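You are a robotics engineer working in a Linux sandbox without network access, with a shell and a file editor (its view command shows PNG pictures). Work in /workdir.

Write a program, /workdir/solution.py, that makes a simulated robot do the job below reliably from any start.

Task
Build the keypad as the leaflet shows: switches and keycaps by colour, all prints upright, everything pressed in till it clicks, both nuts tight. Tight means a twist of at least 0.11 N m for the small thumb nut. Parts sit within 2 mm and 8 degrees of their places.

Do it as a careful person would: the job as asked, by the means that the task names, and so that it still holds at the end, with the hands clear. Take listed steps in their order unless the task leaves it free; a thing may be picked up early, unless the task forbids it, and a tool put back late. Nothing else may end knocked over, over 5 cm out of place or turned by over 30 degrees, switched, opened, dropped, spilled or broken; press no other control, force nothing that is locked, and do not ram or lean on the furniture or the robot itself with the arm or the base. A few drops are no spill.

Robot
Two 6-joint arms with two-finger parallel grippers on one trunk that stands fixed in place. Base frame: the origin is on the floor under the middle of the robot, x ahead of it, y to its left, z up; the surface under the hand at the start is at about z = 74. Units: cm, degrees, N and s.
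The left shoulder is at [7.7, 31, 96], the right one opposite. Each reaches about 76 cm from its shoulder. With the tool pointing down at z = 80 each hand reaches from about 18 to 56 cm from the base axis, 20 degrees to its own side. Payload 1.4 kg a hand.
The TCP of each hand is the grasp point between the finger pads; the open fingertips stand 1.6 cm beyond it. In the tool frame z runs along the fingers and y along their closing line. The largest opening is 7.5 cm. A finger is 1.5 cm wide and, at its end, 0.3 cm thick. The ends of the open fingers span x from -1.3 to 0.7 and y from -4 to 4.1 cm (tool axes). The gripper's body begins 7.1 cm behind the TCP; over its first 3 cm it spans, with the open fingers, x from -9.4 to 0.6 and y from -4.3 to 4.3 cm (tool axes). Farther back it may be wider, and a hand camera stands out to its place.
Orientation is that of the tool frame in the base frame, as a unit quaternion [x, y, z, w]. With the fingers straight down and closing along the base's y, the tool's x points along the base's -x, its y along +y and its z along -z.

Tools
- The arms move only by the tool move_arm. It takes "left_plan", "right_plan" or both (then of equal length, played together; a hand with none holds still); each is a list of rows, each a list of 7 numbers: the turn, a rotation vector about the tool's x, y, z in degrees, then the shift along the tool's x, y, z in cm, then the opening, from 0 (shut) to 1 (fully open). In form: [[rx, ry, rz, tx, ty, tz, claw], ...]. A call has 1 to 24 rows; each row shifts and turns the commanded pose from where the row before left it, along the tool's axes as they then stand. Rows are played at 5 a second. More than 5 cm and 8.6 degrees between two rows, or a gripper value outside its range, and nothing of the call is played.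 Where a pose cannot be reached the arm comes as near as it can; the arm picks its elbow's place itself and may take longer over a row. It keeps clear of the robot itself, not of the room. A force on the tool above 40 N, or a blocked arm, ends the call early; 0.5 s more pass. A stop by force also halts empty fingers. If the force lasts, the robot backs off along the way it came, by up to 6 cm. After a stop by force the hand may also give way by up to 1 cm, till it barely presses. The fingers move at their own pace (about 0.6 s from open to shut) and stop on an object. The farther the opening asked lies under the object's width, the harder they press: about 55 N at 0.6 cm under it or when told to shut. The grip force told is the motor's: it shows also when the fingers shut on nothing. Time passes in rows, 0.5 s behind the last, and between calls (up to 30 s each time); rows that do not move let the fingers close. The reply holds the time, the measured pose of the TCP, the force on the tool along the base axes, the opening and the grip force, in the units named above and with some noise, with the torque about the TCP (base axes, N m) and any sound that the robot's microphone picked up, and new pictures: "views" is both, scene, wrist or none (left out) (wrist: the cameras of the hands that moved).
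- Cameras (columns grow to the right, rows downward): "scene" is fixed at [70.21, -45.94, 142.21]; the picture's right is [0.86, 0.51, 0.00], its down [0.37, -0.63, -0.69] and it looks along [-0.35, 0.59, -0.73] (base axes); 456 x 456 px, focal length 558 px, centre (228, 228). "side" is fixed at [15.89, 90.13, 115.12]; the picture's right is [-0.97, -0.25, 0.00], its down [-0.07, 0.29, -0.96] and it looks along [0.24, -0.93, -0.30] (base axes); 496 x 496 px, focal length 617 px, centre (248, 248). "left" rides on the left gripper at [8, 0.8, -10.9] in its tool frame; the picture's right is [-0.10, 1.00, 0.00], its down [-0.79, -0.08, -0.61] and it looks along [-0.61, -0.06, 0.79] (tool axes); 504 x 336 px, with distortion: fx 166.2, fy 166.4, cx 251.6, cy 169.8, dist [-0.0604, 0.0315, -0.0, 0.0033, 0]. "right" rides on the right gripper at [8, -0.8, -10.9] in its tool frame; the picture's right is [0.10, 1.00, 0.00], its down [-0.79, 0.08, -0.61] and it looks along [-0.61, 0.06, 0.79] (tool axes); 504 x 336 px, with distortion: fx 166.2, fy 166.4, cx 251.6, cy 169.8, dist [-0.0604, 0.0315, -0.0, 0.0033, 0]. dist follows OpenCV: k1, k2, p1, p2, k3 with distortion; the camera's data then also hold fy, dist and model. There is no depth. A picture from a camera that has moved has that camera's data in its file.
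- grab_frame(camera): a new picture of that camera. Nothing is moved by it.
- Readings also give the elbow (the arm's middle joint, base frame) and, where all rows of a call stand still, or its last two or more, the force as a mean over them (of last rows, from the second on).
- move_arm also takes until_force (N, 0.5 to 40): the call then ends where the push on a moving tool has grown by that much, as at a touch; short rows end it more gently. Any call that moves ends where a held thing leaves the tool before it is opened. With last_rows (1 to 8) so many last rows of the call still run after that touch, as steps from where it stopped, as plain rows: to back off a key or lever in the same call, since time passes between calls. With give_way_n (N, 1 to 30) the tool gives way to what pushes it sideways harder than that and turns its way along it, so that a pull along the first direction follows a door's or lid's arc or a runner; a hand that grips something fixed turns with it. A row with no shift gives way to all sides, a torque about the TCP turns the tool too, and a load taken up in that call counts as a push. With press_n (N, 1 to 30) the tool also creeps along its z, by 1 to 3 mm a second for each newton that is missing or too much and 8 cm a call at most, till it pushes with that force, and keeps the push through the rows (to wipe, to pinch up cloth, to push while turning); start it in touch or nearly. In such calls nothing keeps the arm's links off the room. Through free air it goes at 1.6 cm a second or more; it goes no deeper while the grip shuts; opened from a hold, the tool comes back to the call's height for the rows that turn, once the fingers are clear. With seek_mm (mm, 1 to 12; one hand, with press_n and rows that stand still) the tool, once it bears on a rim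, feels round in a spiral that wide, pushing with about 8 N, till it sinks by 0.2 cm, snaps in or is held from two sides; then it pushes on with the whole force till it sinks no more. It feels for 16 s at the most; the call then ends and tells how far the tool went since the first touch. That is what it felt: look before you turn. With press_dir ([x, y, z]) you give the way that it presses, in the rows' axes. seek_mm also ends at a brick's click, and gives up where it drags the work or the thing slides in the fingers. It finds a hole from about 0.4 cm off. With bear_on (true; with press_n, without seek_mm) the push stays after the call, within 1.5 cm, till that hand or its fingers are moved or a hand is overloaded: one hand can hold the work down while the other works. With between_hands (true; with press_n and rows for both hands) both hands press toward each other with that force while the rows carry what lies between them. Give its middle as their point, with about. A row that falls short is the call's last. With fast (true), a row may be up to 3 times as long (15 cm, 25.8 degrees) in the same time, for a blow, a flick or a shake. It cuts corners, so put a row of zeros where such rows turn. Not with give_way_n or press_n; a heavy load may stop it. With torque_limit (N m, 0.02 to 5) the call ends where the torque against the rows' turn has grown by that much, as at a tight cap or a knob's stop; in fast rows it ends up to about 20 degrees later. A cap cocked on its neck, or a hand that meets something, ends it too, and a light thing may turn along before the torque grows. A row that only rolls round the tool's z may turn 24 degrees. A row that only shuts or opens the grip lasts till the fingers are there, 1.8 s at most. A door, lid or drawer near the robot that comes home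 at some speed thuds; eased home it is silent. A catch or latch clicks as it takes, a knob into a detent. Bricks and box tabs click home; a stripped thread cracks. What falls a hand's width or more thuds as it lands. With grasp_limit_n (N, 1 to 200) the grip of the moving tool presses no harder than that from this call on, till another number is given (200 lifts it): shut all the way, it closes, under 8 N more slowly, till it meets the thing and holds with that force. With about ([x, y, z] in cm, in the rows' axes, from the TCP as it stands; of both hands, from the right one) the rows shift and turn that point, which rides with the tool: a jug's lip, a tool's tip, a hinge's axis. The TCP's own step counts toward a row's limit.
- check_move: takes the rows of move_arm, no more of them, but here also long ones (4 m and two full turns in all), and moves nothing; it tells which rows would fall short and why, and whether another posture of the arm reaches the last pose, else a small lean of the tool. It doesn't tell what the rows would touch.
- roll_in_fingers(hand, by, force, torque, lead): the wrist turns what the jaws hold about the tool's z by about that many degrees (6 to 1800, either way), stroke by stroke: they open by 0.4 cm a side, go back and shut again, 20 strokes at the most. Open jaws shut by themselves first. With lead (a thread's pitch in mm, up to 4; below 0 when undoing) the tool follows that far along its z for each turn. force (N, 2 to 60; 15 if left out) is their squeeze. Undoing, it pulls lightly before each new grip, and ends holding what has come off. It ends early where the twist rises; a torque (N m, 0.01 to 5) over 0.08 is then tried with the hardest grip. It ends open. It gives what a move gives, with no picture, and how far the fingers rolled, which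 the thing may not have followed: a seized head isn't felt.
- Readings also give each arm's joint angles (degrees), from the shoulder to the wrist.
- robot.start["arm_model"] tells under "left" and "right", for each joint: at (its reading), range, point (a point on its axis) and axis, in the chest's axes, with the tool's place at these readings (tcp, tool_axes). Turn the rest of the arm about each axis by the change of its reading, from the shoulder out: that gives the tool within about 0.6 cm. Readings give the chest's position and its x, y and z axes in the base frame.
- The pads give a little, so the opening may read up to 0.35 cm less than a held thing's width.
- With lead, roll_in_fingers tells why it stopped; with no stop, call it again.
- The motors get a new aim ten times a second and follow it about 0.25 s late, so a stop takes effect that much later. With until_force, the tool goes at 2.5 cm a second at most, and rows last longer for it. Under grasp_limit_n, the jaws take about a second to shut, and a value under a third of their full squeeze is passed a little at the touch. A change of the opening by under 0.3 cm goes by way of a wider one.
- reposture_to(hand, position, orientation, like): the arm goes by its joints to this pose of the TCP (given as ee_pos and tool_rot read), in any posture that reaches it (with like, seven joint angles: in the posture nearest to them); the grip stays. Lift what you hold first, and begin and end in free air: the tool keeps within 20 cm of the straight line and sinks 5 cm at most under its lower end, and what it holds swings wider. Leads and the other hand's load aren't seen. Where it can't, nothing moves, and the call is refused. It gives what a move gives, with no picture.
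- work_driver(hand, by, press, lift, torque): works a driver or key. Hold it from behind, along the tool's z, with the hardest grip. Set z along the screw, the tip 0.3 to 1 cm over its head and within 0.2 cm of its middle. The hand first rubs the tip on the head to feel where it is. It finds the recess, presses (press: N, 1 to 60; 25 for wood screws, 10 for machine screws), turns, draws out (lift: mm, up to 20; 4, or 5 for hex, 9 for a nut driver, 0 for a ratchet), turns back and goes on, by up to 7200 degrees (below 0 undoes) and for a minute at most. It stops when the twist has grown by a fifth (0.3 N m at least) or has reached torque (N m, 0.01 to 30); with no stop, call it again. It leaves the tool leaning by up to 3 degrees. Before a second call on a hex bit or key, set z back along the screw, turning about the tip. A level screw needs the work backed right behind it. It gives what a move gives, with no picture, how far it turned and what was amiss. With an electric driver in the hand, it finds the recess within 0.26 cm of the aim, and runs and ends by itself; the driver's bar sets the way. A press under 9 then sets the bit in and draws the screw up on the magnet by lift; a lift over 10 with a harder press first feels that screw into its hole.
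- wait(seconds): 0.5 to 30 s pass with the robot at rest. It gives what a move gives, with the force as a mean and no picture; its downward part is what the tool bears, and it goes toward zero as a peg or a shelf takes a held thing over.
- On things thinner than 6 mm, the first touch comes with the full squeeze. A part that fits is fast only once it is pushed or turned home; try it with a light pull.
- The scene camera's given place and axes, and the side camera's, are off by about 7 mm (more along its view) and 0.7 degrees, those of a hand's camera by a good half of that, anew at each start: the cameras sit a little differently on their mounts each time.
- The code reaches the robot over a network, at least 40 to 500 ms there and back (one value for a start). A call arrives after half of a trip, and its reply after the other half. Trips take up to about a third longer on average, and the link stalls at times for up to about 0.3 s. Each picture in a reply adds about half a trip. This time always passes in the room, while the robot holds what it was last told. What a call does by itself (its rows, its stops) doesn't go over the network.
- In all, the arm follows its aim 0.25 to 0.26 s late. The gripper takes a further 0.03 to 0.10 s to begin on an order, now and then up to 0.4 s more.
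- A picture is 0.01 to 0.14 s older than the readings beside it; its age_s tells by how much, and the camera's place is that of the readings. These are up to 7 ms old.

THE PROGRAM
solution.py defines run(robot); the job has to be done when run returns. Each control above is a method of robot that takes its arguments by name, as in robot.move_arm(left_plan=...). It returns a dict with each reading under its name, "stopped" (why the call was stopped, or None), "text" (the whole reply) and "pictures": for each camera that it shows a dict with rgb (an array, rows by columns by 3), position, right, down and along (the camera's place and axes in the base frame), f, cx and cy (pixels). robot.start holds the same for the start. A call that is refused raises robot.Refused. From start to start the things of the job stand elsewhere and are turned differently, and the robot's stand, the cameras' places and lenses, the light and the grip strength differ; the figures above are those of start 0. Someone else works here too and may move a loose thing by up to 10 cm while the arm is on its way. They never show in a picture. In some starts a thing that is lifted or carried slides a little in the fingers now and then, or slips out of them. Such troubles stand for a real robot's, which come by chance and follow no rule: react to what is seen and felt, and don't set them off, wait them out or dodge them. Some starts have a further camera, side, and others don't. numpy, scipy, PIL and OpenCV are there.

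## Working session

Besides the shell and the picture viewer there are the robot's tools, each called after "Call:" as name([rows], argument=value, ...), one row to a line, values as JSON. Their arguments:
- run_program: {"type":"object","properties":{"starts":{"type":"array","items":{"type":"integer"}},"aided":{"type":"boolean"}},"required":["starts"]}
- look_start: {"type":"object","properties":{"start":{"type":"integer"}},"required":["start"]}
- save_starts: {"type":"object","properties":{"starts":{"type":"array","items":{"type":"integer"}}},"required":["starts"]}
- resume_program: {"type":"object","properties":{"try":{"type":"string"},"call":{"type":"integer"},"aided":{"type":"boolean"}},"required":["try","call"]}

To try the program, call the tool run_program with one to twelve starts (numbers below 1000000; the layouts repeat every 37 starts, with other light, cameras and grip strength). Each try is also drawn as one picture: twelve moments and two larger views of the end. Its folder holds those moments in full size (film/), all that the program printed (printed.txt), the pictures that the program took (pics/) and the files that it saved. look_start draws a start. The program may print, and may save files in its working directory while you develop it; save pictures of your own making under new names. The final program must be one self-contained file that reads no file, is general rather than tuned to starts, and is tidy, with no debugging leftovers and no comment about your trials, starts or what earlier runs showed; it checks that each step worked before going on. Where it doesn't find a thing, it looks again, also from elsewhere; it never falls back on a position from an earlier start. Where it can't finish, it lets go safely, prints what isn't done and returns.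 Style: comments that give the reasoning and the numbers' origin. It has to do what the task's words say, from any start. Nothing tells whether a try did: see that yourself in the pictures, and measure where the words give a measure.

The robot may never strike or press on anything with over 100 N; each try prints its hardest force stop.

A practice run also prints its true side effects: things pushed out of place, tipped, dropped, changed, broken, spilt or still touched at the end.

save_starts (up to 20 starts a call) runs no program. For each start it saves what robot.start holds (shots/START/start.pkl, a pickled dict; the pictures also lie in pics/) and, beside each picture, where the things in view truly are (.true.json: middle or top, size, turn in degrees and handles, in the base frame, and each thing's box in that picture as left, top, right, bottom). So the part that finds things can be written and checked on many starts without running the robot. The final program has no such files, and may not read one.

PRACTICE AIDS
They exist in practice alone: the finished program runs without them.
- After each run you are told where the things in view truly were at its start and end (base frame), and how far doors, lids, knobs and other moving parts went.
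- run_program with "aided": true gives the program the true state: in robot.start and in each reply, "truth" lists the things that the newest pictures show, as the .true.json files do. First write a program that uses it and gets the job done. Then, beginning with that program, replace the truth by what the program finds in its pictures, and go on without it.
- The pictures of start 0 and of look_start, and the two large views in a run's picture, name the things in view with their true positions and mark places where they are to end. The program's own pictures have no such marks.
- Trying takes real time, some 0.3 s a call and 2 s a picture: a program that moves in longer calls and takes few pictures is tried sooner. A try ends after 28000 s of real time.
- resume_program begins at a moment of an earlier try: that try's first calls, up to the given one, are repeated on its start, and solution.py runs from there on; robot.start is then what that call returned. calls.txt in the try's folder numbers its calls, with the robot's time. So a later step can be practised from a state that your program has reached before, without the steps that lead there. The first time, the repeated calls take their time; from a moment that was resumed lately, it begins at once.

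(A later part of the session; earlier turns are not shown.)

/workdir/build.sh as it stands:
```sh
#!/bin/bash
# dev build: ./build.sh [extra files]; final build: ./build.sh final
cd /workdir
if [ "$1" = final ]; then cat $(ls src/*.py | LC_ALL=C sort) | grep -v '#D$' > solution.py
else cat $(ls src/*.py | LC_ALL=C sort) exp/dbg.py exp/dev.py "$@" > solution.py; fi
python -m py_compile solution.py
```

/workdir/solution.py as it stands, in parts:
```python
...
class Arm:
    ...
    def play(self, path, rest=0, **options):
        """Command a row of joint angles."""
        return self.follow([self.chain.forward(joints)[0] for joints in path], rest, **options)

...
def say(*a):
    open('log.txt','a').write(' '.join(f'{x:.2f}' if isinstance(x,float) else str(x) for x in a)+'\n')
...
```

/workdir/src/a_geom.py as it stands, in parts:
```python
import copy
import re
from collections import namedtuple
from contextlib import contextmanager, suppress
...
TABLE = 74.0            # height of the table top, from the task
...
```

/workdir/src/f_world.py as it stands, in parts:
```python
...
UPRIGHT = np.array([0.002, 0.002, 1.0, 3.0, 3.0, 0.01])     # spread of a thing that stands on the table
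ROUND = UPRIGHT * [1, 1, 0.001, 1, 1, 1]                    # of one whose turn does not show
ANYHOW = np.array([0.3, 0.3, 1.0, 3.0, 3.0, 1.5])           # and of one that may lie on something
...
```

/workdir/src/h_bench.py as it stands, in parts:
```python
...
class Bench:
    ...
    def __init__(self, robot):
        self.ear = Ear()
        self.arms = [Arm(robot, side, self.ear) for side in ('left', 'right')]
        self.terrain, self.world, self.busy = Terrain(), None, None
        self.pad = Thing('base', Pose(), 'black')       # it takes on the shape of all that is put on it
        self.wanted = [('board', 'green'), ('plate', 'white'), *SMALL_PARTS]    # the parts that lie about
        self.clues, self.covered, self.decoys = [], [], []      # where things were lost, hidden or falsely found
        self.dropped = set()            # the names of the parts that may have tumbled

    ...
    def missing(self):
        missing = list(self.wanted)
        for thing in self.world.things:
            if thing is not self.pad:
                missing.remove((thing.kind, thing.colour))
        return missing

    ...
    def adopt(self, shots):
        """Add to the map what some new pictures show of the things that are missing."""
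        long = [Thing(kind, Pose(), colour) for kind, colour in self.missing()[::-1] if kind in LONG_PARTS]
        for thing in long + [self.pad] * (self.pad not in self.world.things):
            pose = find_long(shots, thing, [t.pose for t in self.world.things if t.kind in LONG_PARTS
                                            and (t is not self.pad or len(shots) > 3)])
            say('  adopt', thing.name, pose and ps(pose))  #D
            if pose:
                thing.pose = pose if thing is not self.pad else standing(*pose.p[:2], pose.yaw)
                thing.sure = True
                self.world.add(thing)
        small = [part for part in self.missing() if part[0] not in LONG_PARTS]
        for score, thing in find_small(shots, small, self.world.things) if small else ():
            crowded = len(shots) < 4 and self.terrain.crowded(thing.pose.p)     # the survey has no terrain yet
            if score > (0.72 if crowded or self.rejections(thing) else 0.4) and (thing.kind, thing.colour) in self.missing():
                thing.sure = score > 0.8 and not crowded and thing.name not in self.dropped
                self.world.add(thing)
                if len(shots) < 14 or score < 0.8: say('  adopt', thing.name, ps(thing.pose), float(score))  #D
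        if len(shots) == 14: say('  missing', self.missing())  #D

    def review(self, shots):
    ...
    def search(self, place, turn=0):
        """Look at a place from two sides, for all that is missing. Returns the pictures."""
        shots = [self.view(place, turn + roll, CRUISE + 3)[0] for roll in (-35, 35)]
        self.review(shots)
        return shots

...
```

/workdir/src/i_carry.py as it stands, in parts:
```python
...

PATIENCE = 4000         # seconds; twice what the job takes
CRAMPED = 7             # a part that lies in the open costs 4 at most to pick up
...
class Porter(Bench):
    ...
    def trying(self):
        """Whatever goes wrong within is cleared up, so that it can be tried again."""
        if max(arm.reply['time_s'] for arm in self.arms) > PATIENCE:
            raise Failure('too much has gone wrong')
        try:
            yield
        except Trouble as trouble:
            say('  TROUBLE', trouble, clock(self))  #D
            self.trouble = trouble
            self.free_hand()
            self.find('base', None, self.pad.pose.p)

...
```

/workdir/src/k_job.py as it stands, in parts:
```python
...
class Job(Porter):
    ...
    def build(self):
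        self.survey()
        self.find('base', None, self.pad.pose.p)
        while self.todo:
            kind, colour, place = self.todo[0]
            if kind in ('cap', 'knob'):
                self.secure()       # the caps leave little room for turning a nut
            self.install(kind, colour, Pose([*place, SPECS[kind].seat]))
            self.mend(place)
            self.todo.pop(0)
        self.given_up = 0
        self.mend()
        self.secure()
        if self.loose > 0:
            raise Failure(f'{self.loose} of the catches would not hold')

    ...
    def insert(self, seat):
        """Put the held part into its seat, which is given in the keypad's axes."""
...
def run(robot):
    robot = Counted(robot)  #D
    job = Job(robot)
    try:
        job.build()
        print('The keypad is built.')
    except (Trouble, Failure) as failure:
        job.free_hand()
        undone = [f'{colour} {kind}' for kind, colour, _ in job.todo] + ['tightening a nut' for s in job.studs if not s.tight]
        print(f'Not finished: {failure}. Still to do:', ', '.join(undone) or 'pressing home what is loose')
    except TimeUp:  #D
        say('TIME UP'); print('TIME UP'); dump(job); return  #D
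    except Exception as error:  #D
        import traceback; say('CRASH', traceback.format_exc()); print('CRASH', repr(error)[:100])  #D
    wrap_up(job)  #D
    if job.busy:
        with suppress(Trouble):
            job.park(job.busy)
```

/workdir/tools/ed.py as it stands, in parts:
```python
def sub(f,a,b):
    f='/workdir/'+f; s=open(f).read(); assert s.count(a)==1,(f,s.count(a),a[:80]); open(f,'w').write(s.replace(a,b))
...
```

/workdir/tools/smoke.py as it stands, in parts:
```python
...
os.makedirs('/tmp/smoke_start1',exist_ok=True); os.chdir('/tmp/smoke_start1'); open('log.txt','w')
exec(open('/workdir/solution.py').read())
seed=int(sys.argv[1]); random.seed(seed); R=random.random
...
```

```bash
cd /workdir; ./build.sh final; sed -n 40,106p src/a_geom.py; cat src/b_shapes.py src/d_shot.py | grep -v '#D$'
```

```text
def about_y(degrees):
    return turn([0, np.radians(degrees), 0])


def about_z(degrees):
    return turn([0, 0, np.radians(degrees)])


def wrap(degrees, period=360.0):
    return (degrees + period / 2) % period - period / 2


def norm(v):
    return float(np.linalg.norm(v))


def unit(v):
    return v / np.linalg.norm(v, axis=-1, keepdims=True)


class Pose:
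    """A rigid motion: `a * b` chains two, `a(points)` moves points."""

    def __init__(self, p=(0, 0, 0), R=np.eye(3)):
        self.p, self.R = np.array(p, float), np.array(R, float)

    def __mul__(self, other):
        return Pose(self(other.p), self.R @ other.R)

    def __call__(self, points):
        return np.asarray(points, float) @ self.R.T + self.p

    def inv(self):
        return Pose(-self.p @ self.R, self.R.T)

    def moved(self, shift):
        return Pose(self.p + shift, self.R)

    def raised(self, height):
        return self.moved(height * UP)

    def nudged(self, step):
        """Turned about its own origin by step[:3], then shifted by step[3:] (outer axes)."""
        return Pose(self.p + step[3:], turn(step[:3]) @ self.R)

    def minus(self, other):
        """The step that nudges `other` to this pose."""
        return np.r_[turn_vector(self.R @ other.R.T), self.p - other.p]

    @property
    def yaw(self):
        return float(np.degrees(np.arctan2(self.R[1, 0], self.R[0, 0])))

    @property
    def tilt(self):
        return float(np.degrees(np.arccos(np.clip(self.R[2, 2], -1, 1))))


def between(a, b, pace):
    """Poses on the straight way from a to b, at most `pace` cm apart, without a itself."""
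    step = b.minus(a)
    n = max(1, int(np.ceil(norm(step[3:]) / pace)))
    return [a.nudged(step * (k + 1) / n) for k in range(n)]


def standing(x, y, yaw=0.0, z=TABLE):
    return Pose([x, y, z], about_z(yaw))


# ---------------------------------------------------------------- shapes

EDGE_STEP = 0.2         # cm between edge samples: two to three pixels in a near picture


def rectangle(x, y, z, w, h):
    return np.array([[x + i * w / 2, y + j * h / 2, z] for i, j in ((-1, -1), (1, -1), (1, 1), (-1, 1))])


def circle(x, y, z, r, n=20):
    a = np.arange(n) * 2 * np.pi / n
    return np.c_[x + r * np.cos(a), y + r * np.sin(a), np.full(n, z)]


def edge_samples(a, b, normal1, normal2, outline_only):
    """Rows of (point, direction, the two faces' normals, flag) along one edge.
    Long edges keep clear of their corners, which blur rounds off."""
    length = norm(b - a)
    n = max(1, int(length / (EDGE_STEP * (2 if length > 5 else 1))) - 1)
    places = np.linspace(EDGE_STEP, length - EDGE_STEP, n) / length if n > 1 else [0.5]
    return [np.r_[a + s * (b - a), (b - a) / length, normal1, normal2, outline_only] for s in places]


def solid(*rings, edges='outline'):
    """A convex body through level rings of corners, from the bottom up. edges: 'outline'
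    (its silhouette shows), 'top' (the top's rim shows too) or 'none' (it only hides things)."""
    n = len(rings[0])
    sides = [unit(np.cross(np.roll(lo, -1, 0) - lo, hi - lo)) for lo, hi in zip(rings, rings[1:])]
    faces = [np.tile(-UP, (n, 1)), *sides, np.tile(UP, (n, 1))]
    normals = np.vstack([-UP, UP, *sides])
    offsets = np.sum(normals * np.vstack([rings[0][0], rings[-1][0], *rings[:-1]]), 1)
    samples = []
    for k, ring in enumerate(rings if edges != 'none' else ()):
        last = k == len(rings) - 1
        for i in range(n):
            samples += edge_samples(ring[i], ring[(i + 1) % n], faces[k][i], faces[k + 1][i],
                                    not (last and edges == 'top'))
            if not last and norm(rings[k + 1][i] - ring[i]) > 2 * EDGE_STEP:
                samples += edge_samples(ring[i], rings[k + 1][i], sides[k][i - 1], sides[k][i], True)
    return Shape(samples, [(normals, offsets, np.vstack(rings))])


def mark(ring):
    """The border of a hole or a print on a level face."""
    return Shape([s for a, b in zip(ring, np.roll(ring, -1, 0)) for s in edge_samples(a, b, UP, UP, False)], [])


class Shape:
    """What a thing shows in a picture: samples along its edges, and convex bodies that hide them."""

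    def __init__(self, samples, bodies):
        self.samples, self.bodies = np.array(samples, float).reshape(-1, 13), bodies

    def __add__(self, other):
        return Shape(np.vstack([self.samples, other.samples]), self.bodies + other.bodies)

    def at(self, pose):
        s = self.samples
        moved = np.c_[pose(s[:, :3]), (s[:, 3:12].reshape(-1, 3) @ pose.R.T).reshape(-1, 9), s[:, 12]]
        return Shape(moved, [(n @ pose.R.T, d + n @ pose.R.T @ pose.p, pose(c)) for n, d, c in self.bodies])

    def hiding(self):
        return Shape([], self.bodies)

    def corners(self):
        return np.vstack([c for _, _, c in self.bodies])

    def hides(self, points, eye, skin=0.02):
        """Which lines from the points to the eye pass through a body (shrunk by skin)?"""
        hidden = np.zeros(len(points), bool)
        for normals, offsets, _ in self.bodies:
            room = offsets - skin - points @ normals.T
            pace = (eye - points) @ normals.T
            at = room / np.where(abs(pace) < 1e-9, 1e-9, pace)
            hidden |= np.where(pace < 0, at, 0).max(1, initial=0) < np.where(pace >= 0, at, 1).min(1, initial=1)
        return hidden

    def seen_from(self, eye):
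        s = self.samples
        to_eye = eye - s[:, :3]
        front1, front2 = np.sum(to_eye * s[:, 6:9], 1) > 0, np.sum(to_eye * s[:, 9:12], 1) > 0
        s = s[(front1 != front2) | (front1 & (s[:, 12] == 0))]
        return s[~self.hides(s[:, :3], eye)]


NOTHING = Shape([], [])


# ---------------------------------------------------------------- pictures

# Silhouette of a finger as its hand's camera sees it: (x, distance from the pad's face, z)
# in tool axes, down the front edge, round the tip and up the back edge. Measured in pictures.
FINGER = np.array([(0.70, 2.09, -4.30), (0.70, 1.13, -2.01), (0.68, 0.74, -1.03), (0.68, 0.49, 0.45),
                   (0.70, 0.26, 1.60), (0.70, 0.01, 1.60), (-0.41, 0.0, 1.60), (-1.88, 0.03, 0.04),
                   (-3.94, 0.18, -2.25)])
FINGER_ROOT = np.array([(-4.5, 0.0, -4.0), (0.7, 0.0, -6.5), (0.7, 2.6, -6.5), (0.7, 2.3, -4.6)])
PALM = np.array([(0.7, -4.6, -4.8), (0.7, 4.6, -4.8), (0.7, 4.9, -8.0), (0.0, 4.0, -13.5),
                 (0.0, -4.0, -13.5), (0.7, -4.9, -8.0)])
TIP = 1.6               # the fingertips stand so far beyond the TCP, from the task


def finger(outline, opening, side):
    return (outline + [0, opening / 2, 0]) * [1, side, 1]


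def sample(image, pixels):
    """Interpolated image values at an array of pixel places with two axes before the last."""
    pixels = pixels.astype(np.float32)
    return cv2.remap(image, pixels[..., 0], pixels[..., 1], cv2.INTER_CUBIC, borderMode=cv2.BORDER_REPLICATE)


class Shot:
    """A picture of a hand's camera. `pose` is the best known place of the camera in the room."""

    def __init__(self, picture, arm):
        self.rgb = picture['rgb'].astype(np.float32)
        self.focal = np.array([picture['f'], picture['fy']])
        self.centre = np.array([picture['cx'], picture['cy']])
        self.lens = np.array(picture['dist'], float)
        self.arm, self.read, self.joints, self.opening = arm, arm.read, arm.joints, arm.opening
        self.slip = np.zeros(6)
        self.locate()
        self.mask_gripper()

    def locate(self):
        """Work out the camera's pose anew. Tells how the arm's errors and the slip nudge it."""
        tool, J = self.arm.corrected(self.read, self.joints)
        self.pose = tool.nudged(self.slip) * self.arm.mount
        A = lever(self.pose.p - tool.p)
        return np.c_[A @ J, both(tool.R), A]

    def mask_gripper(self):
        clear = np.zeros(self.rgb.shape[:2], np.uint8)
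        clear[2:-2, 2:-2] = 1
        outline = np.vstack([FINGER, FINGER_ROOT])
        for corners in (finger(outline, self.opening, -1), finger(outline, self.opening, 1), PALM):
            pixels = self.pixels(self.arm.mount.inv()(corners))
            cv2.fillPoly(clear, [np.round(pixels * 16).astype(np.int32)], 0, shift=4)
        self.clearance = cv2.distanceTransform(clear, cv2.DIST_L2, 3)

    @property
    def colours(self):
        """The picture divided by the table's colour, which takes out the camera's cast and gain."""
        return self.rgb / self.arm.table_colour.astype(np.float32)

    def pixels(self, points):
        """Pixels of points given in camera axes (OpenCV's lens model)."""
        k1, k2, p1, p2, k3 = self.lens
        x, y = np.moveaxis(points[..., :2] / np.maximum(points[..., 2:], 0.5), -1, 0)
        r = x * x + y * y
        gain = 1 + r * (k1 + r * (k2 + r * k3))
        bent = np.stack([x * gain + 2 * p1 * x * y + p2 * (r + 2 * x * x),
                         y * gain + p1 * (r + 2 * y * y) + 2 * p2 * x * y], -1)
        return np.clip(bent * self.focal + self.centre, -2e3, 2e3)

    def project(self, points):
        return self.pixels(self.pose.inv()(points))

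    def rays(self, pixels):
        camera = np.array([[self.focal[0], 0, self.centre[0]], [0, self.focal[1], self.centre[1]], [0, 0, 1]])
        flat = cv2.undistortPoints(np.array(pixels, float).reshape(-1, 1, 2), camera, self.lens)[:, 0]
        return unit(np.c_[flat, np.ones(len(flat))]) @ self.pose.R.T

    def on_level(self, pixels, z):
        rays = self.rays(pixels)
        return self.pose.p + rays * (z - self.pose.p[2]) / np.minimum(rays[:, 2:], -0.05)

    def clear(self, pixels, margin=1.5):
        """Which pixels lie in the picture and off the gripper?"""
        rows, columns = self.clearance.shape
        u = np.clip(np.round(pixels[..., 0]), 0, columns - 1).astype(int)
        v = np.clip(np.round(pixels[..., 1]), 0, rows - 1).astype(int)
        return self.clearance[v, u] > margin

    def edges_near(self, pixels, normals, reach, rising=False):
        """How far along each normal the strongest near edge lies (pixels), and its step in colour.
        rising: only edges from dark to bright count."""
        along = np.arange(-reach - 1, reach + 1.01, 0.5)
        profile = sample(self.rgb, pixels[:, None] + along[:, None] * normals[:, None])
        change = profile[:, 2:] - profile[:, :-2]
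        slope = np.maximum(change.sum(2), 0) / 3 ** 0.5 if rising else np.linalg.norm(change, axis=2)
        left, middle, right = slope[:, :-2], slope[:, 1:-1], slope[:, 2:]
        along = along[2:-2]
        peaks = np.where((middle >= left) & (middle > right), middle, 0)
        best = np.arange(len(pixels)), np.argmax(peaks * np.exp(-0.7 * (along / reach) ** 2), 1)
        bend = np.minimum(left[best] - 2 * middle[best] + right[best], -1e-6)
        return along[best[1]] + 0.25 * np.clip((left[best] - right[best]) / bend, -1, 1), peaks[best]


class Fit:
    """A shape's pose, refined until its edges lie on the edges in some pictures.

    spread: the prior's standard deviations about the guess (three turns in radians, three shifts
    in cm, room axes). reach: how far off the guess may be (pixels). behind: what may hide the shape.
    info, pull: what the pictures alone tell of those six numbers. in_view: the part of the edges
    that is in clear view, share: the part of those that was found, count: how many that is."""

    MIN_STEP = 9.0      # grey levels per pixel; the grain stays below it
    EDGE_SD = 0.45      # pixels; more than one sample's scatter, as neighbours err alike

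    def __init__(self, shots, shape, guess, spread, reach=3.0, behind=None):
        self.pose, self.info, self.share, self.count, self.in_view = guess, np.zeros((6, 6)), 0.0, 0, 0.0
        prior = np.diag(np.asarray(spread, float) ** -2)
        for k, r in enumerate(r for r in (12, 9, 9, 6, 6, 4.5, 3, 3, 2, 1.5, 1.5) if r <= reach):
            if k % 3 == 0:
                samples = [shape.seen_from(self.pose.inv()(shot.pose.p)) for shot in shots]
                whole = sum(map(len, samples))
                if behind is not None:
                    samples = [s[~behind.hides(self.pose(s[:, :3]), shot.pose.p, -0.12)] for s, shot in zip(samples, shots)]
            rows = np.vstack([np.zeros((0, 8)), *[self.measure(shot, s, r) for s, shot in zip(samples, shots)]])
            if len(rows) < 5:
                return
            J, offset, strength = rows[:, :6], rows[:, 6], rows[:, 7]
            found = strength > self.MIN_STEP
            pull, step = prior @ guess.minus(self.pose), np.zeros(6)
            for width in (0.6, 0.3, 0.2, 0.2):
                weight = found * np.minimum(1, strength / 30) / (1 + ((offset - J @ step) / (width * r)) ** 2)
                self.info = (J.T * weight) @ J / self.EDGE_SD ** 2
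                step = np.linalg.solve(self.info + prior, (J.T * weight) @ offset / self.EDGE_SD ** 2 + pull)
            self.pose = self.pose.nudged(step)
        self.pull = (J.T * weight) @ (offset - J @ step) / self.EDGE_SD ** 2
        self.count = int(np.sum(found & (abs(offset - J @ step) < 0.7)))
        self.share, self.in_view = self.count / len(found), len(found) / whole

    def measure(self, shot, samples, reach):
        """Per edge sample in clear view: how the six numbers move it across its edge,
        how far off the picture's edge lies, and how strong that is."""
        points, along = self.pose(samples[:, :3]), samples[:, 3:6] @ self.pose.R.T
        pixels = shot.project(points + np.vstack([np.zeros(3), 0.01 * np.eye(3)])[:, None])
        clear = shot.clear(pixels[0], 1.0 + 0.5 * reach)
        if not clear.any():
            return np.zeros((0, 8))
        pixels, rates = pixels[0, clear], 100 * (pixels[1:, clear] - pixels[0, clear])
        normals = unit(np.einsum('an,anb->nb', along[clear].T, rates)[:, ::-1] * [1, -1] + 1e-12)
        rates = np.einsum('anb,nb->na', rates, normals)
        return np.column_stack([np.cross(points[clear] - self.pose.p, rates), rates,
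                                *shot.edges_near(pixels, normals, reach)])
```

```bash
cd /workdir; (cat src/f_world.py; sed -n 1,60p src/fa_find.py; cat src/fb_terrain.py; sed -n 120,220p src/g_plan.py) | grep -v '#D$'
```

```text
# ---------------------------------------------------------------- what is where

UPRIGHT = np.array([0.002, 0.002, 1.0, 3.0, 3.0, 0.01])     # spread of a thing that stands on the table
ROUND = UPRIGHT * [1, 1, 0.001, 1, 1, 1]                    # of one whose turn does not show
ANYHOW = np.array([0.3, 0.3, 1.0, 3.0, 3.0, 1.5])           # and of one that may lie on something
SLIP = np.r_[np.full(3, 0.003), np.full(3, 0.07)]           # what the arm's model leaves unexplained


class Thing:
    """A part, the keypad, or a mere spot of colour. `first` is its pose before the newest sightings."""

    def __init__(self, kind, pose, colour=None, spread=None):
        self.kind, self.colour, self.shape = kind, colour, SHAPES.get(kind)
        self.name = f'{colour} {kind}' if kind in ('switch', 'cap') else kind
        self.spread = np.array(spread) if spread else {'board': ANYHOW, 'plate': ANYHOW, 'nut': ROUND, 'knob': ROUND}.get(kind, UPRIGHT)
        self.pose = self.first = pose
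        self.votes = np.zeros(len(self.turns()))    # what the pictures say for each of its turns
        self.sure, self.doubtful = False, False     # seen from near; but its top is not as it should be
        self.failures = []                          # the grasps that went wrong

    def turns(self):
        """The poses that differ from its own by the print alone."""
        step = {'cap': 90, 'display': 180, 'controller': 180}.get(self.kind, 360)
        return [self.pose * Pose(R=about_z(yaw)) for yaw in range(0, 360, step)]

    @property
    def upright(self):
        return self.turns()[np.argmax(self.votes)]


def lever(offset):
    """Carries a nudge about one point over to a point that far from it."""
    x, y, z = offset
    A = np.eye(6)
    A[3:, :3] = [[0, z, -y], [-z, 0, x], [y, -x, 0]]
    return A


def both(R):
    return np.kron(np.eye(2), R)


class Sighting:
    """A thing's pose as one picture tells it, kept in the camera's axes. info and pull are the
    curvature and the slope of the picture's evidence at that pose."""

    def __init__(self, shot, thing, pose, info, pull=np.zeros(6)):
        self.shot, self.thing, self.pose = shot, thing, shot.pose.inv() * pose
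        B = both(shot.pose.R)
        info, pull = B.T @ info @ B, B.T @ pull
        # A thing that is a little bigger than thought looks like one that is a little nearer.
        ray = np.r_[0, 0, 0, self.pose.p]
        share = info @ ray / (ray @ info @ ray + (0.002 if thing.kind in LONG_PARTS else 0.03) ** -2)
        self.info, self.pull = info - np.outer(share, info @ ray), pull - share * (ray @ pull)


class Map:
    """The arms' errors and the things' poses, estimated together (an iterated Kalman filter).
    The things are the marks by which the arms are calibrated, better with every picture."""

    def __init__(self, arms):
        self.arms, self.things = arms, []
        self.covariance = block_diag(*[block for arm in arms
                                       for block in (np.diag(Arm.SPREAD ** 2), arm.mount_covariance)])
        self.first = {arm: arm.errors.copy() for arm in arms}

    def places(self, shots=()):
        ends = np.cumsum([27] * len(self.arms) + [6] * (len(self.things) + len(shots)))
        return {key: np.arange(a, b) for key, a, b in zip([*self.arms, *self.things, *shots], [0, *ends], ends)}

    def add(self, thing):
        thing.first = thing.pose
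        self.things.append(thing)
        self.covariance = block_diag(self.covariance, np.diag(thing.spread ** 2))

    def drop(self, thing):
        if thing in self.things:
            index = self.places()[thing]
            self.covariance = np.delete(np.delete(self.covariance, index, 0), index, 1)
            self.things.remove(thing)

    def loosen(self, key, spread):
        """Allow that a thing has moved by about so much since it was last seen."""
        index = self.places()[key]
        self.covariance[index, index] += np.square(spread)

    def adjust(self, sightings, rounds=3, keep=False):
        """Move all estimates to agree with the sightings. keep: count these as known from now on."""
        shots = list(dict.fromkeys(s.shot for s in sightings))
        at, known = self.places(shots), len(self.covariance)
        prior = block_diag(np.linalg.inv(self.covariance), *[np.diag(SLIP ** -2)] * len(shots))
        for k in range(rounds):
            H, rates = prior.copy(), {shot: shot.locate() for shot in shots}
            g = prior @ np.concatenate([self.first[arm] - arm.errors for arm in self.arms]
                                       + [t.first.minus(t.pose) for t in self.things] + [-s.slip for s in shots])
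            for s in sightings:
                J = both(s.shot.pose.R.T) @ np.c_[np.eye(6), -lever(s.thing.pose.p - s.shot.pose.p) @ rates[s.shot]]
                miss = s.pose.minus(s.shot.pose.inv() * s.thing.pose)
                misfit = max(0.0, miss @ s.info @ miss + 2 * miss @ s.pull)
                weight = 1 / (1 + misfit / (20 * 4 ** (rounds - 1 - k)))      # false sightings fade out
                index = np.r_[at[s.thing], at[s.shot.arm], at[s.shot]]
                H[np.ix_(index, index)] += weight * J.T @ s.info @ J
                g[index] += weight * J.T @ (s.info @ miss + s.pull)
            step = np.linalg.solve(H, g)
            for arm in self.arms:
                arm.errors += step[at[arm]]
            for thing in self.things:
                thing.pose = thing.pose.nudged(step[at[thing]])
            for shot in shots:
                shot.slip = shot.slip + step[at[shot]]
        for shot in shots:
            shot.locate()
        if keep:
            self.covariance = np.linalg.inv(H)[:known, :known]
            self.first = {arm: arm.errors.copy() for arm in self.arms}
            for thing in self.things:
                thing.first = thing.pose


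# ---------------------------------------------------------------- a first calibration, by spots of colour

def table_colour(shots):
    """The table's colour to one camera: the commonest colour in the middle of the work space."""
    grid = np.array([(x, y, TABLE) for x in np.arange(30, 56, 0.7) for y in np.arange(-18, 22, 0.7)])
    colours = np.log(5 + np.vstack([sample(cv2.blur(shot.rgb, (3, 3)), pixels[None])[0][shot.clear(pixels, 3)]
                                    for shot in shots for pixels in [shot.project(grid)]]).clip(0))
    centre = np.median(colours, 0)
    for radius in (0.15, 0.1, 0.07):
        off = colours - centre
        centre = np.median(colours[np.linalg.norm(off - 0.7 * off.mean(1, keepdims=True), axis=1) < radius], 0)
    return np.exp(centre) - 5


def tints(colours):
    """Two numbers for hue and saturation and one for brightness, of colours that were divided
    by the table's. The 0.15 keeps the grain of dark things from counting as colour."""
    r, g, b = np.moveaxis(np.maximum(colours, 0), -1, 0)
    level = (r + g + b) / 3 + 0.15
    return np.stack([(r - g) / 2 ** 0.5 / level, (r + g - 2 * b) / 6 ** 0.5 / level, np.log(level / 1.15)], -1)


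def spots(shot):
    """(pixel, hue) of the small coloured patches that stand alone on the table."""
    tint = tints(cv2.GaussianBlur(shot.colours, (0, 0), 0.8))
    strength = np.hypot(tint[..., 0], tint[..., 1])
    found = []
    for outline in cv2.findContours((strength > 0.2).astype(np.uint8), cv2.RETR_EXTERNAL, cv2.CHAIN_APPROX_NONE)[0]:
        outline = outline[:, 0].astype(float)
        if not 12 < len(outline) < 150 or not shot.clear(outline, 2.5).all():
            continue
        middle = cv2.convexHull(outline.astype(np.float32))
        moments = cv2.moments(middle)
        middle = np.array([moments['m10'], moments['m01']]) / max(moments['m00'], 1e-6)
        sides = cv2.minAreaRect(shot.on_level(outline, SPOT_HEIGHT)[:, :2].astype(np.float32))[1]
        around = sample(tint, (middle + 1.9 * (outline - middle))[None])[0]
        on_table = (np.hypot(around[:, 0], around[:, 1]) < 0.08) & (abs(around[:, 2] + 0.1) < 0.35)
        if 1.2 < min(sides) and max(sides) < 3.6 and on_table.mean() > 0.6 and shot.rays(middle)[0, 2] < -0.55:
            hue = sample(tint, (middle + 0.6 * (outline - middle))[None])[0, :, :2].mean(0)
            found.append((middle, unit(hue)))
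    return found


SPOT_HEIGHT = TABLE + 0.55


def calibrate(arms, shots):
    """Bring the arms' errors down to a few millimetres, by matching spots from picture to picture."""
    world, sightings = Map(arms), []
    seen = {shot: spots(shot) for shot in shots}

    def match(shot, slack):
        shot.locate()
        if not seen[shot]:
            return []
        pixels, hues = map(np.array, zip(*seen[shot]))
        places, marks = shot.on_level(pixels, SPOT_HEIGHT), list(world.things)
        offsets = np.array([m.pose.p for m in marks]).reshape(1, -1, 3) - places[:, None]
        offsets[hues @ np.array([m.colour for m in marks]).reshape(-1, 2).T < 0.95] = 99
        # An arm that is 6 degrees off shifts all spots alike, by up to 3 cm: the pairs vote on that shift.
        shifts = np.vstack([np.zeros(3), offsets[np.linalg.norm(offsets, axis=2) < slack]])
        apart = np.linalg.norm(offsets - shifts[:, None, None], axis=3)
        votes = np.exp(-apart.min(2, initial=9) ** 2).sum(1) - 0.15 * np.linalg.norm(shifts, axis=1)
        found = []
        for place, hue, distances in zip(places, hues, apart[np.argmax(votes)]):
            if distances.min(initial=9) < 0.6 + 0.2 * slack:
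                mark = marks[np.argmin(distances)]
            else:
                mark = Thing('spot', Pose(place + shifts[np.argmax(votes)]), hue, [1, 1, 1, 5, 5, 0.15])
                world.add(mark)
            ray = place - shot.pose.p
            across = (np.eye(3) - np.outer(unit(ray), unit(ray))) / (0.004 * norm(ray)) ** 2
            found.append(Sighting(shot, mark, Pose(place), block_diag(np.zeros((3, 3)), across)))
        return found

    for shot in shots:
        sightings += match(shot, 6.0)
        world.adjust(sightings)
    for mark in list(world.things):
        world.drop(mark)
    sightings = [s for shot in shots for s in match(shot, 1.0)]
    world.adjust(sightings)
    for mark in list(world.things):
        world.drop(mark)
    return world


# ---------------------------------------------------------------- finding the parts

CELL = 0.15                                     # cm per pixel of a top view
CORNER, CELLS = np.array([12.0, -45.0]), (440, 600)     # it covers all that either hand can reach


def fuse(shots, points, sharpness=6):
    """The colours at an array of points, as a mean that favours near and steep views, and its weight."""
    total, weights = np.zeros(points.shape, np.float32), np.full(points.shape[:2], 1e-12, np.float32)
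    for shot in shots:
        seen = shot.pose.inv()(points).astype(np.float32)
        pixels = shot.pixels(seen)
        height = shot.pose.p[2] - points[..., 2]
        nearness = np.sum(seen * seen, -1) ** -0.5
        weight = shot.clear(pixels, 2.5) * (seen[..., 2] > 3) * (height * nearness) ** sharpness * (20 * nearness) ** 2
        total += sample(shot.colours, pixels) * weight[..., None]
        weights += weight
    return total / weights[..., None], weights


def top_view(shots, z):
    cells = np.moveaxis(np.indices(CELLS), 0, -1)
    colours, weights = fuse(shots, np.dstack([CORNER + CELL * cells, np.full(CELLS, z)]))
    colours[weights < 0.003] = 1
    return colours


def best_views(shots, pose, shape, n):
    """The n pictures that show most of a thing, most finely."""
    corners = pose(shape.corners())

    def worth(shot):
        seen = shot.pose.inv()(corners)
        clear = shot.clear(shot.pixels(seen), 2) & (seen[:, 2] > 3)
        return clear.mean() ** 3 * (shot.pose.p[2] - pose.p[2]) / norm(shot.pose.p - pose.p) ** 2.5
    worths = [worth(shot) for shot in shots]
    return [shots[k] for k in np.argsort(worths)[::-1][:n] if worths[k] > 0.15 * max(worths)]


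def peaks(scores, least, apart, n):
    """(score, cell) of the n highest local maxima."""
    top = (scores > least) & (scores == ndimage.maximum_filter(scores, int(apart / CELL)))
    return sorted(zip(scores[top], map(tuple, np.argwhere(top))), reverse=True)[:n]


def oblongs(view):
    """Poses of the clearest outlines of the keypad's size in a top view, each either way round.
    Edges count by the square of their complex direction, so clutter sums to nothing."""
    smooth = cv2.GaussianBlur(np.log(view.clip(0.02) + 0.15), (0, 0), 1.0)
    slopes = np.gradient(smooth, axis=0) + 1j * np.gradient(smooth, axis=1)
    edges = np.sum(slopes ** 2, 2) / (np.sum(abs(slopes) ** 2, 2) + 0.03 ** 2)
    edges = fft.fft2(ndimage.gaussian_filter(edges, 1.3).astype(np.complex64))
    outline = mark(rectangle(0, 0, 0, LENGTH + 0.4, WIDTH)).samples
    yaws, scores = np.arange(0, 180, 3), []
    for yaw in yaws:
        template = np.zeros(CELLS, np.complex64)
        cells = np.round(outline[:, :3] @ about_z(yaw).T / CELL).astype(int)
        template[cells[:, 0], cells[:, 1]] = -(outline[:, 3:6] @ about_z(yaw).T @ [1, 1j, 0]) ** 2 / len(cells)


# ---------------------------------------------------------------- room for the hands

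class Terrain:
    """An upper bound on the height of all that stands on the table, known or not.
    A point is free when some picture shows the bare table, or a known thing, behind it."""

    STEP = 0.4
    LEVELS = TABLE + np.array([0, 0.7, 1.4, 2.2, 3, 4, 5.5, 7, 9, 11])
    TALL = TABLE + 25

    def __init__(self):
        x, y = (np.arange(a, a + n * CELL, self.STEP) for a, n in zip(CORNER, CELLS))
        self.points = np.stack(np.meshgrid(x, y, self.LEVELS, indexing='ij'), -1).astype(np.float32)
        self.votes = np.zeros(self.points.shape[:3], np.float32)
        self.bound = self.likely = self.roof = np.full(self.votes.shape[:2], TABLE + 9)
        self.edge = CORNER[0]
        self.vacant = np.zeros(self.bound.shape, bool)      # where nothing foreign stood, at one time at least

    def carve(self, shot, things):
        """Let a picture vote. Shaded white passes for the table at times, so it takes a fifth of the
        votes to free a point. What lies behind a known thing gets no vote."""
        tint = tints(cv2.blur(shot.colours, (3, 3)))
        bare = (np.hypot(tint[..., 0], tint[..., 1]) < 0.05) & (abs(tint[..., 2] + 0.15) < 0.3)
        floor = np.where(bare, TABLE, self.TALL).astype(np.float32)     # per pixel: down to where its ray is free
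        for corners in sorted((t.pose(c) for t in things for _, _, c in t.shape.bodies), key=lambda c: c[:, 2].max()):
            if shot.pose.inv()(corners)[:, 2].min() > 2:
                outline = cv2.convexHull(np.round(shot.project(corners)).astype(np.int32))
                cv2.fillConvexPoly(floor, outline, corners[:, 2].max())
                cv2.polylines(floor, [outline], True, corners[:, 2].max(), 3)
        floor = cv2.dilate(floor, np.ones((3, 3)))
        seen = (self.points - shot.pose.p.astype(np.float32)) @ shot.pose.R.astype(np.float32)
        near = (seen[..., 2] > 2) & (np.linalg.norm(seen, axis=3) < 2.6 * (shot.pose.p[2] - self.points[..., 2]))
        u, v = np.clip(np.round(shot.pixels(seen[near])), 0, np.array(floor.shape[::-1]) - 1).astype(int).T
        vote = 4.0 * (floor[v, u] <= self.points[near][:, 2] + 0.01) - (floor[v, u] == self.TALL)
        self.votes[near] += vote * (shot.clearance[v, u] > 4)
        carved = np.where(self.votes > 0, self.LEVELS, self.TALL).min(2)
        # Short of the table's near edge there is only the robot, which keeps clear of itself.
        self.edge = self.points[np.argmax(np.mean(carved == TABLE, 1) > 0.2), 0, 0, 0]
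        self.bound = np.where(self.points[..., 0, 0] < self.edge + 1.5, TABLE, carved)
        self.vacant |= (carved == TABLE) | self.under(t for t in things if t.sure and t.spread is not ANYHOW)
        # Nothing is ever seen behind the leaflet, which leans back: a slope of 58 degrees stands for it.
        inward = self.STEP * ndimage.distance_transform_edt(self.bound > TABLE + 1.5)
        self.likely = np.minimum(self.bound, TABLE + 2 + 1.6 * inward)
        self.roof = ndimage.maximum_filter(np.maximum(self.likely, np.minimum(self.bound, TABLE + 11)), 13)

    def cells(self, points):
        cells = np.clip(np.round((points[..., :2] - CORNER) / self.STEP), 0, np.array(self.bound.shape) - 1)
        return tuple(np.moveaxis(cells.astype(int), -1, 0))

    def depths(self, points):
        """How far each point lies under the bound, under the likely height, and under a top that was seen."""
        bound, likely = self.bound[self.cells(points)], self.likely[self.cells(points)]
        return [height - points[:, 2] for height in (bound, likely, np.where(bound < self.TALL, bound, TABLE))]

    def under(self, things):
        """Which cells lie under these things?"""
        covered = np.zeros(self.bound.shape, np.uint8)
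        for thing in things:
            rows, columns = self.cells(thing.pose(thing.shape.corners()))
            cv2.fillConvexPoly(covered, cv2.convexHull(np.c_[columns, rows].astype(np.int32)), 1)
        return covered > 0

    def free(self, things):
        """How far each cell is from all that is not bare table."""
        taken = (self.bound > TABLE) | (self.points[..., 0, 0] < self.edge + 2) | self.under(things)
        return self.STEP * ndimage.distance_transform_edt(~taken)

    def crowded(self, place):
        """Do tall things stand round a place? Then what looks like a part there may be a bit of them."""
        return np.mean(self.bound[self.cells(circle(*place, 2.4))] > TABLE + 3.5) > 0.3

    def lift(self, points):
        """How far these points of a hand have to rise to pass over everything, with a margin of 2.5 cm
        to the sides and 1.2 cm below. Nothing but the leaflets is taller than 11 cm."""
        return max(0, np.max(self.roof[self.cells(points)] + 1.2 - points[:, 2]))
                                           if norm(t.pose.p - pose.p) < 8 + 9 * self.long + 9 * (t.kind in LONG_PARTS))
        return self.neighbours[pose]

    def strain(self, grasp, pose, spares=(SPARE,), room=0.15):
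        """How awkward a grasp is with the part at a pose. spares: by how much the jaws get wider than
        the part. room: how far the hand is to stay from other things."""
        tool = grasp.at(pose)
        points = tool(np.vstack([hand_points(grasp.width + spare) for spare in spares]))
        bound, likely, seen = self.terrain.depths(points[points[:, 2] > TABLE + 0.05])
        if likely.max() > 2:
            return np.inf
        read, joints = grasp.arm.solve(tool.raised(HOVER))
        if joints is None or abs(joints[5]) > 112 or joints[2] < 20:
            return np.inf
        body = body_room(read.raised(-HOVER))
        if body < -0.3:
            return np.inf
        # Each term: how far something falls below what is comfortable, in units of a slight drawback.
        lacks = [(60 - joints[2]) / 20, (abs(joints[5]) - 85) / 25, (1.0 - body) / 0.4, grasp.shortfall(pose) / 0.07,
                 (room - gap(points, self.around(pose))) / 0.1, (likely.max() - 1) / 0.4,
                 (min(bound.max(), 5) - 1) / 2.5, (min(seen.max(), 5) - 1) / 0.8]
        return np.sum(np.maximum(lacks, 0) ** 2) + 25 * np.mean(bound > 0) + 3 * grasp.blind(pose)

    def allowed(self, grasp, pose):
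        key = grasp, pose
        if key not in self.verdicts:
            tool = grasp.at(pose)
            self.verdicts[key] = grasp.arm.solve(tool)[0] and self.bench.allows(grasp.arm, tool.raised(HOVER), tool)
        return self.verdicts[key]

    def options(self, pose, placing):
        """(cost, grasp) of all that reaches the part at a pose, the cheapest first. A lean costs, above all
        in placing, as it flattens the camera's view and lets the wrist give way. The keys stand too close
        for a finger between them, so there the jaws close across the row."""
        found, margins = [], ((0, RELEASE), 0.15 if self.long else 0.3) if placing else ()
        for arm, handle, lean in product(self.bench.arms, handles(self.thing.kind), LEANS):
            for heading in range(0, 360, 180 if placing and self.thing.kind in ('switch', 'cap') else handle.step):
                grasp = Grasp(arm, handle, heading, lean)
                if norm((pose(grasp.tool.p) - arm.shoulder)[:2]) < 56 + lean / 3 and not (placing and grasp.rough):
                    cost = self.strain(grasp, pose, *margins) + abs(handle.x) / 5 + abs(handle.side) / 8 \
                        + (1 if placing else 0.3) * ((lean / 20) ** 2 + abs(lean) / 40)
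                    found.append((cost + 2 * self.thing.failures.count(grasp.key), grasp))
        return sorted((option for option in found if option[0] < np.inf), key=lambda option: option[0])

    def cramp(self):
        """What it costs at least to pick the part up."""
        return min([cost for cost, _ in self.options(self.thing.upright, False)], default=np.inf)

    def shove(self, limit):
        """(grasp, pose, shift) to push the part into the open with the front edges of the nearly shut fingers:
        they come down as for a grasp at that pose. None if no way costs less than a limit."""
        source, free, ways = self.thing.pose, self.terrain.free(self.others), []
        radius = np.linalg.norm(self.thing.shape.corners()[:, :2], axis=1).max()
        for heading, length in product(range(0, 360, 15), (4, 6.5)):
            ahead = -source.R @ about_z(heading)[:, 0]
            room = free[self.terrain.cells(source.p + np.linspace(radius + 1.5, length, 6)[:, None] * ahead)]
            poses = [source.moved(s * ahead) for s in np.linspace(-radius - 1, length - radius - 0.4, 4)]
            for arm, lean in product(self.bench.arms, LEANS[:5]) if room.min() > 0.6 * radius else ():
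                grasp = Grasp(arm, Handle(0.3, 0.6, 0.6, 0), heading, lean)
                cost = max(self.strain(grasp, pose, (0,)) for pose in poses) + (lean / 20) ** 2 + (max(0, 3.5 - room[-1]) / 0.8) ** 2
                ways.append((cost, grasp, poses[0], poses[-1]))
        for cost, grasp, start, end in sorted(ways, key=lambda way: way[0]):
            if cost < limit and self.allowed(grasp, start) and self.allowed(grasp, end):
                return grasp, start, end.p - start.p
        return None

    def spots(self, *arms):
        """(cost, pose) of places to set the part down, handy for these arms. There is seldom room
        for a long part on the table, but it can lie across the keypad, above all the small ones."""
        places = self.terrain.points[::4, ::4, 0].reshape(-1, 3).astype(float)
        cost = sum(((np.hypot(*(places - arm.shoulder)[:, :2].T) - 38) / 6) ** 2 for arm in arms) \
            + (np.maximum(0, 32 - places[:, 0]) / 4) ** 2 + (np.maximum(0, abs(places[:, 1]) - 22) / 4) ** 2
        size = np.array([self.spec.handle.length, self.spec.handle.width, 0]) / 2
        outline = size * [(x, y, 0) for x in np.linspace(-1, 1, 13) for y in (-1, 0, 1)]
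        found, free = [], self.terrain.free(self.others)
        for yaw in range(0, 360, 30):
            room = free[self.terrain.cells(places[:, None] + outline @ about_z(yaw).T)].min(1)
            total = cost + np.where(room > 0.5, (np.maximum(0, 2.6 - room) / 0.6) ** 2, np.inf)
            found += [(0.2 * total[k], standing(*places[k, :2], yaw)) for k in np.argsort(total)[:2] if total[k] < np.inf]
        if self.long and self.bench.pad in self.others:
            for yaw in (70, 90, 110, 250, 270, 290):
                pose = self.bench.pad.pose * standing(0, 0, yaw, self.spec.seat - 0.1)
                found.append(((min(0, gap(pose.raised(0.2)(outline), self.around(pose))) / 0.1) ** 2, pose))
        return found

    def spot(self, grasp):
        """Where best to set the part down from a grasp."""
        spots = [(cost + self.strain(grasp, pose), pose) for cost, pose in self.spots(grasp.arm)]
        return next((pose for cost, pose in sorted(spots, key=lambda spot: spot[0])
                     if cost < np.inf and self.allowed(grasp, pose)), None)

    def detours(self, picks, places):
        """Plans in which the part is set down once and taken anew."""
        def best(options, spot):
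            return sorted(((cost + self.strain(grasp, spot), grasp) for cost, grasp in options), key=lambda o: o[0])[:2]
        n = 40 if self.long else 5
        return [(cost + s + t, a, b, spot) for cost, spot in self.spots(picks[0][1].arm, places[0][1].arm)
                for (s, a), (t, b) in product(best(picks[:n], spot), best(places[:n], spot))]

    def righting(self, failures):
```

```bash
cd /workdir; grep -n "heard\|WRITE OFF\|TRUTH\|END\|SLACKEN\|SCREW\|twist" runs/038_start1043/log.txt | grep -v "poke 8 .*snap\|press sunk.*snap" | tail -42 | cut -c1-900; grep -c . runs/038_start1043/texts.txt; grep -n "heard" runs/038_start1043/texts.txt | tail -22 | cut -c1-200; cat runs/038_start1043/printed.txt | tail
```

```text
74:SCREW left 32 128 [n 146 t 246 real 373 cpu 32 loose 0]
124:  twist stopped in row 4 (left hand): the torque grew by the amount asked; the commanded pose is now the measured one T [0.03, -0.02, -0.02] at 15.58 
140:SCREW left 0 240 [n 272 t 505 real 1055 cpu 41 loose 0]
164:  twist stopped in row 4 (left hand): the torque grew by the amount asked; the commanded pose is now the measured one T [0.1, -0.01, -0.07] at 15.08 
237:     .. eased heard: snap
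238:     .. opened heard: pop
267:   tap aim [-0.02 -0.05] at [-0.01 -0.01 -0.54] F 1.40 heard: snap
403:   poke 14 yellow cap [-0.05 -0.08  0.2 ] F [ 0.5 -0.9 13.4] heard: snap [n 820 t 1321 real 2149 cpu 78 loose -1]
459:   poke 14 red cap [-0.11 -0.05  0.2 ] F [ 1.9 -1.  13.8] heard: snap [n 957 t 1508 real 2405 cpu 88 loose -1]
480:   tap aim [0. 0.] at [-0.03 -0.03 -0.24] F 2.30 heard: pop, pop
483:SLACKEN left 48 [n 1025 t 1601 real 2516 cpu 96 loose 2]
487:SLACKEN left 88 [n 1040 t 1622 real 2540 cpu 99 loose 2]
494:   touch white switch left 0 [-0.03  0.1   0.03] F [-1.1  0.9  3.5] heard: snap
564:   poke 14 blue cap [-0.24  0.14  0.44] F [-2.3  0.4 11.8] heard: pop [n 1204 t 1855 real 2802 cpu 122 loose 2]
620:WRITE OFF [n 1318 t 2008 real 2977 cpu 136 loose 2]
640:SCREW left 24 48 [n 1355 t 2058 real 3058 cpu 140 loose 2]
648:  twist stopped in row 7 (left hand): the torque grew by the amount asked; the commanded pose is now the measured one T [-0.13, 0.09, 0.07] at -8.27 
650:SCREW left 24 64 [n 1374 t 2089 real 3108 cpu 143 loose 2]
659:  twist stopped in row 4 (left hand): the torque grew by the amount asked; the commanded pose is now the measured one T [-0.06, -0.01, -0.01] at -1.53 
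843:WRITE OFF [n 1785 t 2646 real 3887 cpu 196 loose 2]
844:END [n 1785 t 2646 real 3887 cpu 196 loose 2]
38
9:386 743.0 move_arm ['heard: snap']
10:417 784.2 move_arm ['heard: snap']
11:440 815.1 move_arm ['heard: snap']
12:467 853.2 move_arm ['heard: snap']
13:468 854.5 move_arm ['heard: pop']
14:477 867.2 move_arm ['heard: snap']
15:534 941.1 move_arm ['heard: snap']
16:575 993.0 move_arm ['heard: snap']
17:607 1038.4 move_arm ['heard: snap']
18:651 1097.3 move_arm ['heard: snap']
19:701 1163.1 move_arm ['heard: snap']
21:765 1247.5 move_arm ['heard: snap']
22:820 1320.6 move_arm ['heard: snap']
24:883 1405.3 move_arm ['heard: snap']
26:957 1508.3 move_arm ['heard: snap']
29:1016 1588.9 move_arm ['heard: pop, pop']
30:1060 1653.7 move_arm ['heard: snap']
31:1204 1854.9 move_arm ['heard: pop']
32:1352 2055.7 move_arm ['heard: snap']
37:1422 2159.6 move_arm ['heard: snap']
38:1451 2197.7 move_arm ['heard: snap']
Not finished: 2 of the catches would not hold. Still to do: pressing home what is loose
```

```bash
cd /workdir; cat > /tmp/e4.py <<'EOF'
import sys; sys.path.insert(0,'tools')
from ed import *
sub('src/a_geom.py',"import copy\nimport re\n",'''"""Builds the keypad in the leaflet's order: board, plate, two thumb nuts, two modules, six switches,
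six keycaps with their prints upright, and two knobs.

The arms' readings are some millimetres and degrees off, while the holes have a millimetre of play. So:
- The hand cameras survey the table first. That finds the parts and calibrates the arms,
  and every later picture refines both (Map).
- A part is looked at before it is picked up and again in the jaws. It is then tapped about on the rim
  of its hole till it drops in (Tapper), and pressed till it clicks.
- Clicks and pops are counted by their sound, so a catch that lets go is noticed and pressed home again.
- A part that has been moved, has slipped or has fallen over is sought, set upright and taken anew.

Units: cm, degrees, N and s, in the base frame unless told otherwise.
"""
import copy
import re
''')
sub('src/i_carry.py',"PATIENCE = 4000         # seconds; twice what the job takes","PATIENCE = 3400         # seconds; twice what the job takes")
sub('src/i_carry.py',"""            self.trouble = trouble
""","""            print(f'Trying again: {trouble}.')
            self.trouble = trouble
""")
sub('src/k_job.py',"""            self.todo.pop(0)
""","""            self.todo.pop(0)
            print(f'The {colour} {kind} is in its place.')
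""")
sub('src/k_job.py',"except (Trouble, Failure) as failure:","except (Trouble, Failure, robot.Refused) as failure:")
sub('src/k_job.py',"        print('The keypad is built.')","        print('The keypad is built: all catches hold and both nuts are tight.')")
sub('src/f_world.py',"""        self.spread = np.array(spread) if spread else {'board': ANYHOW, 'plate': ANYHOW, 'nut': ROUND, 'knob': ROUND}.get(kind, UPRIGHT)
""","""        usual = {'board': ANYHOW, 'plate': ANYHOW, 'nut': ROUND, 'knob': ROUND}.get(kind, UPRIGHT)
        self.spread = np.array(spread) if spread else usual
""")
sub('src/f_world.py',"""    return found


SPOT_HEIGHT = TABLE + 0.55
""","""    return found
""")
sub('src/f_world.py',"""by spots of colour

def table_colour""","""by spots of colour

SPOT_HEIGHT = TABLE + 0.55      # half the height of a keycap


def table_colour""")
sub('src/h_bench.py',"""        self.dropped = set()            # the names""","""        self.dropped = set()                                    # the names""")
sub('src/h_bench.py',"""        if len(shots) == 14: say('  missing', self.missing())  #D
""","""        if len(shots) == 14: say('  missing', self.missing())  #D
""")
EOF
python /tmp/e4.py; ./build.sh; (timeout 110 python tools/smoke.py 1 2>&1 | tail -5); ./build.sh final; cat > /tmp/lint.py <<'EOF'
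import ast,builtins,collections,re,symtable
src=open('/workdir/solution.py').read(); t=ast.parse(src)
top=symtable.symtable(src,'s','exec'); G={s.get_name() for s in top.get_symbols() if s.is_assigned() or s.is_imported() or s.is_namespace()}
def walk(st):
    for s in st.get_symbols():
        n=s.get_name()
        if s.is_global() and s.is_referenced() and n not in G and not hasattr(builtins,n): print('UNDEFINED',n,st.get_name())
        if st.get_type()=='function' or str(st.get_type()).endswith('function'):
            if s.is_local() and not s.is_referenced() and not n.startswith(('_','.')) and n!='self':
                if not any(n in [x.get_name() for x in c.get_symbols()] for c in st.get_children()): print('unused local',n,st.get_name())
    for c in st.get_children(): walk(c)
walk(top)
words=collections.Counter(re.findall(r'[A-Za-z_]\w*',re.sub(r'#.*','',src)))
for n in ast.walk(t):
    if isinstance(n,(ast.FunctionDef,ast.ClassDef)) and words[n.name]<2 and not n.name.startswith('__'): print('unused def',n.name)
for n in G:
    if words[n]<2: print('unused global',n)
st={n.attr for n in ast.walk(t) if isinstance(n,ast.Attribute) and isinstance(n.ctx,ast.Store)}
ld={n.attr for n in ast.walk(t) if isinstance(n,ast.Attribute) and isinstance(n.ctx,ast.Load)}
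print('attrs never read',st-ld)
for i,l in enumerate(src.split('\n'),1):
    if len(l)>128: print('long',i,len(l))
    if re.search(r'\b(trial|run \d|start \d|debug|say\(|open\(|pickle|truth)',l): print('check',i,l)
print(len(src.split('\n')),'lines')
EOF
python /tmp/lint.py
```

```text
Trying again: the white cap has slipped.
The white cap is in its place.
The black knob is in its place.
The black knob is in its place.
The keypad is built: all catches hold and both nuts are tight.
unused local x rectangle
unused local y rectangle
unused local z rectangle
unused local w rectangle
unused local h rectangle
unused local normal1 edge_samples
unused local normal2 edge_samples
unused local outline_only edge_samples
unused local shape __init__
unused local start rise
unused local slack rise
unused local grid table_colour
unused local worth best_views
unused local best oblongs
unused local y stud_glint
unused local dx stud_glint
unused local tint identify
unused local pose genexpr
unused local known fit_stray
unused local sizes __init__
unused local best detours
unused local n detours
unused local robot __init__
unused local ahead sight
unused local load update
unused local place search
unused local turn search
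unused local outward make_room
unused local tool beside
unused local across beside
unused local shot check_level
unused local lean stroke
unused local ahead stroke
unused local push run_down
unused local axis twist
attrs never read set()
long 1019 130
long 1035 134
long 1126 129
long 1486 133
long 2373 135
2593 lines
```

```bash
cd /workdir; awk 'length>126{print NR": "$0}' solution.py
```

```text
1018:             fit = Fit(views, thing.shape, guess, [0.15, 0.15, 0.1, 1, 1, 0.7] if loose else [0.004, 0.004, 0.1, 1, 1, 0.05], 9)
1019:             fit = Fit(views, thing.shape, fit.pose, [0.1, 0.1, 0.1, 1, 1, 0.5] if loose else [0.004, 0.004, 0.1, 1, 1, 0.05], 4.5)
1035:     return np.exp(-(along.T / (0.04 + 0.06 * dark + 0.35 * strength)) ** 2 - (across.T / (0.035 + 0.06 * dark + 0.08 * strength)) ** 2
1062:     sides = [np.flatnonzero(side & (shot.clearance > 1.5)) for side in (cv2.erode(mask, np.ones((3, 3))), grown[1] - grown[0])]
1126:         fit = max((Fit(views, thing.shape, Pose(place, about_z(yaw)), [1e-3, 1e-3, 0.3 if period else 1e-3, 0.4, 0.4, 0.03], 4.5)
1486:                 cost = max(self.strain(grasp, pose, (0,)) for pose in poses) + (lean / 20) ** 2 + (max(0, 3.5 - room[-1]) / 0.8) ** 2
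2061:         for place, turn in [*product(self.clues[:2] + self.covered, [0]), *product(grid, [0]), *product(grid, [50]), (None, 0)]:
2281:         tools = [arm.leant(self.pad.pose * tool.moved([along * np.sign(tool.R[0, 0]), across, 2.5])) for along in (0, 2, 4, 6)]
2373:         fits = [Fit([shot], thing.shape, pose * Pose([0, 0, 0.65 * abs(ends)], about_y(5 * ends)), [0.05, 0.1, 0.05, 0.4, 0.4, 0.5], 6)
```

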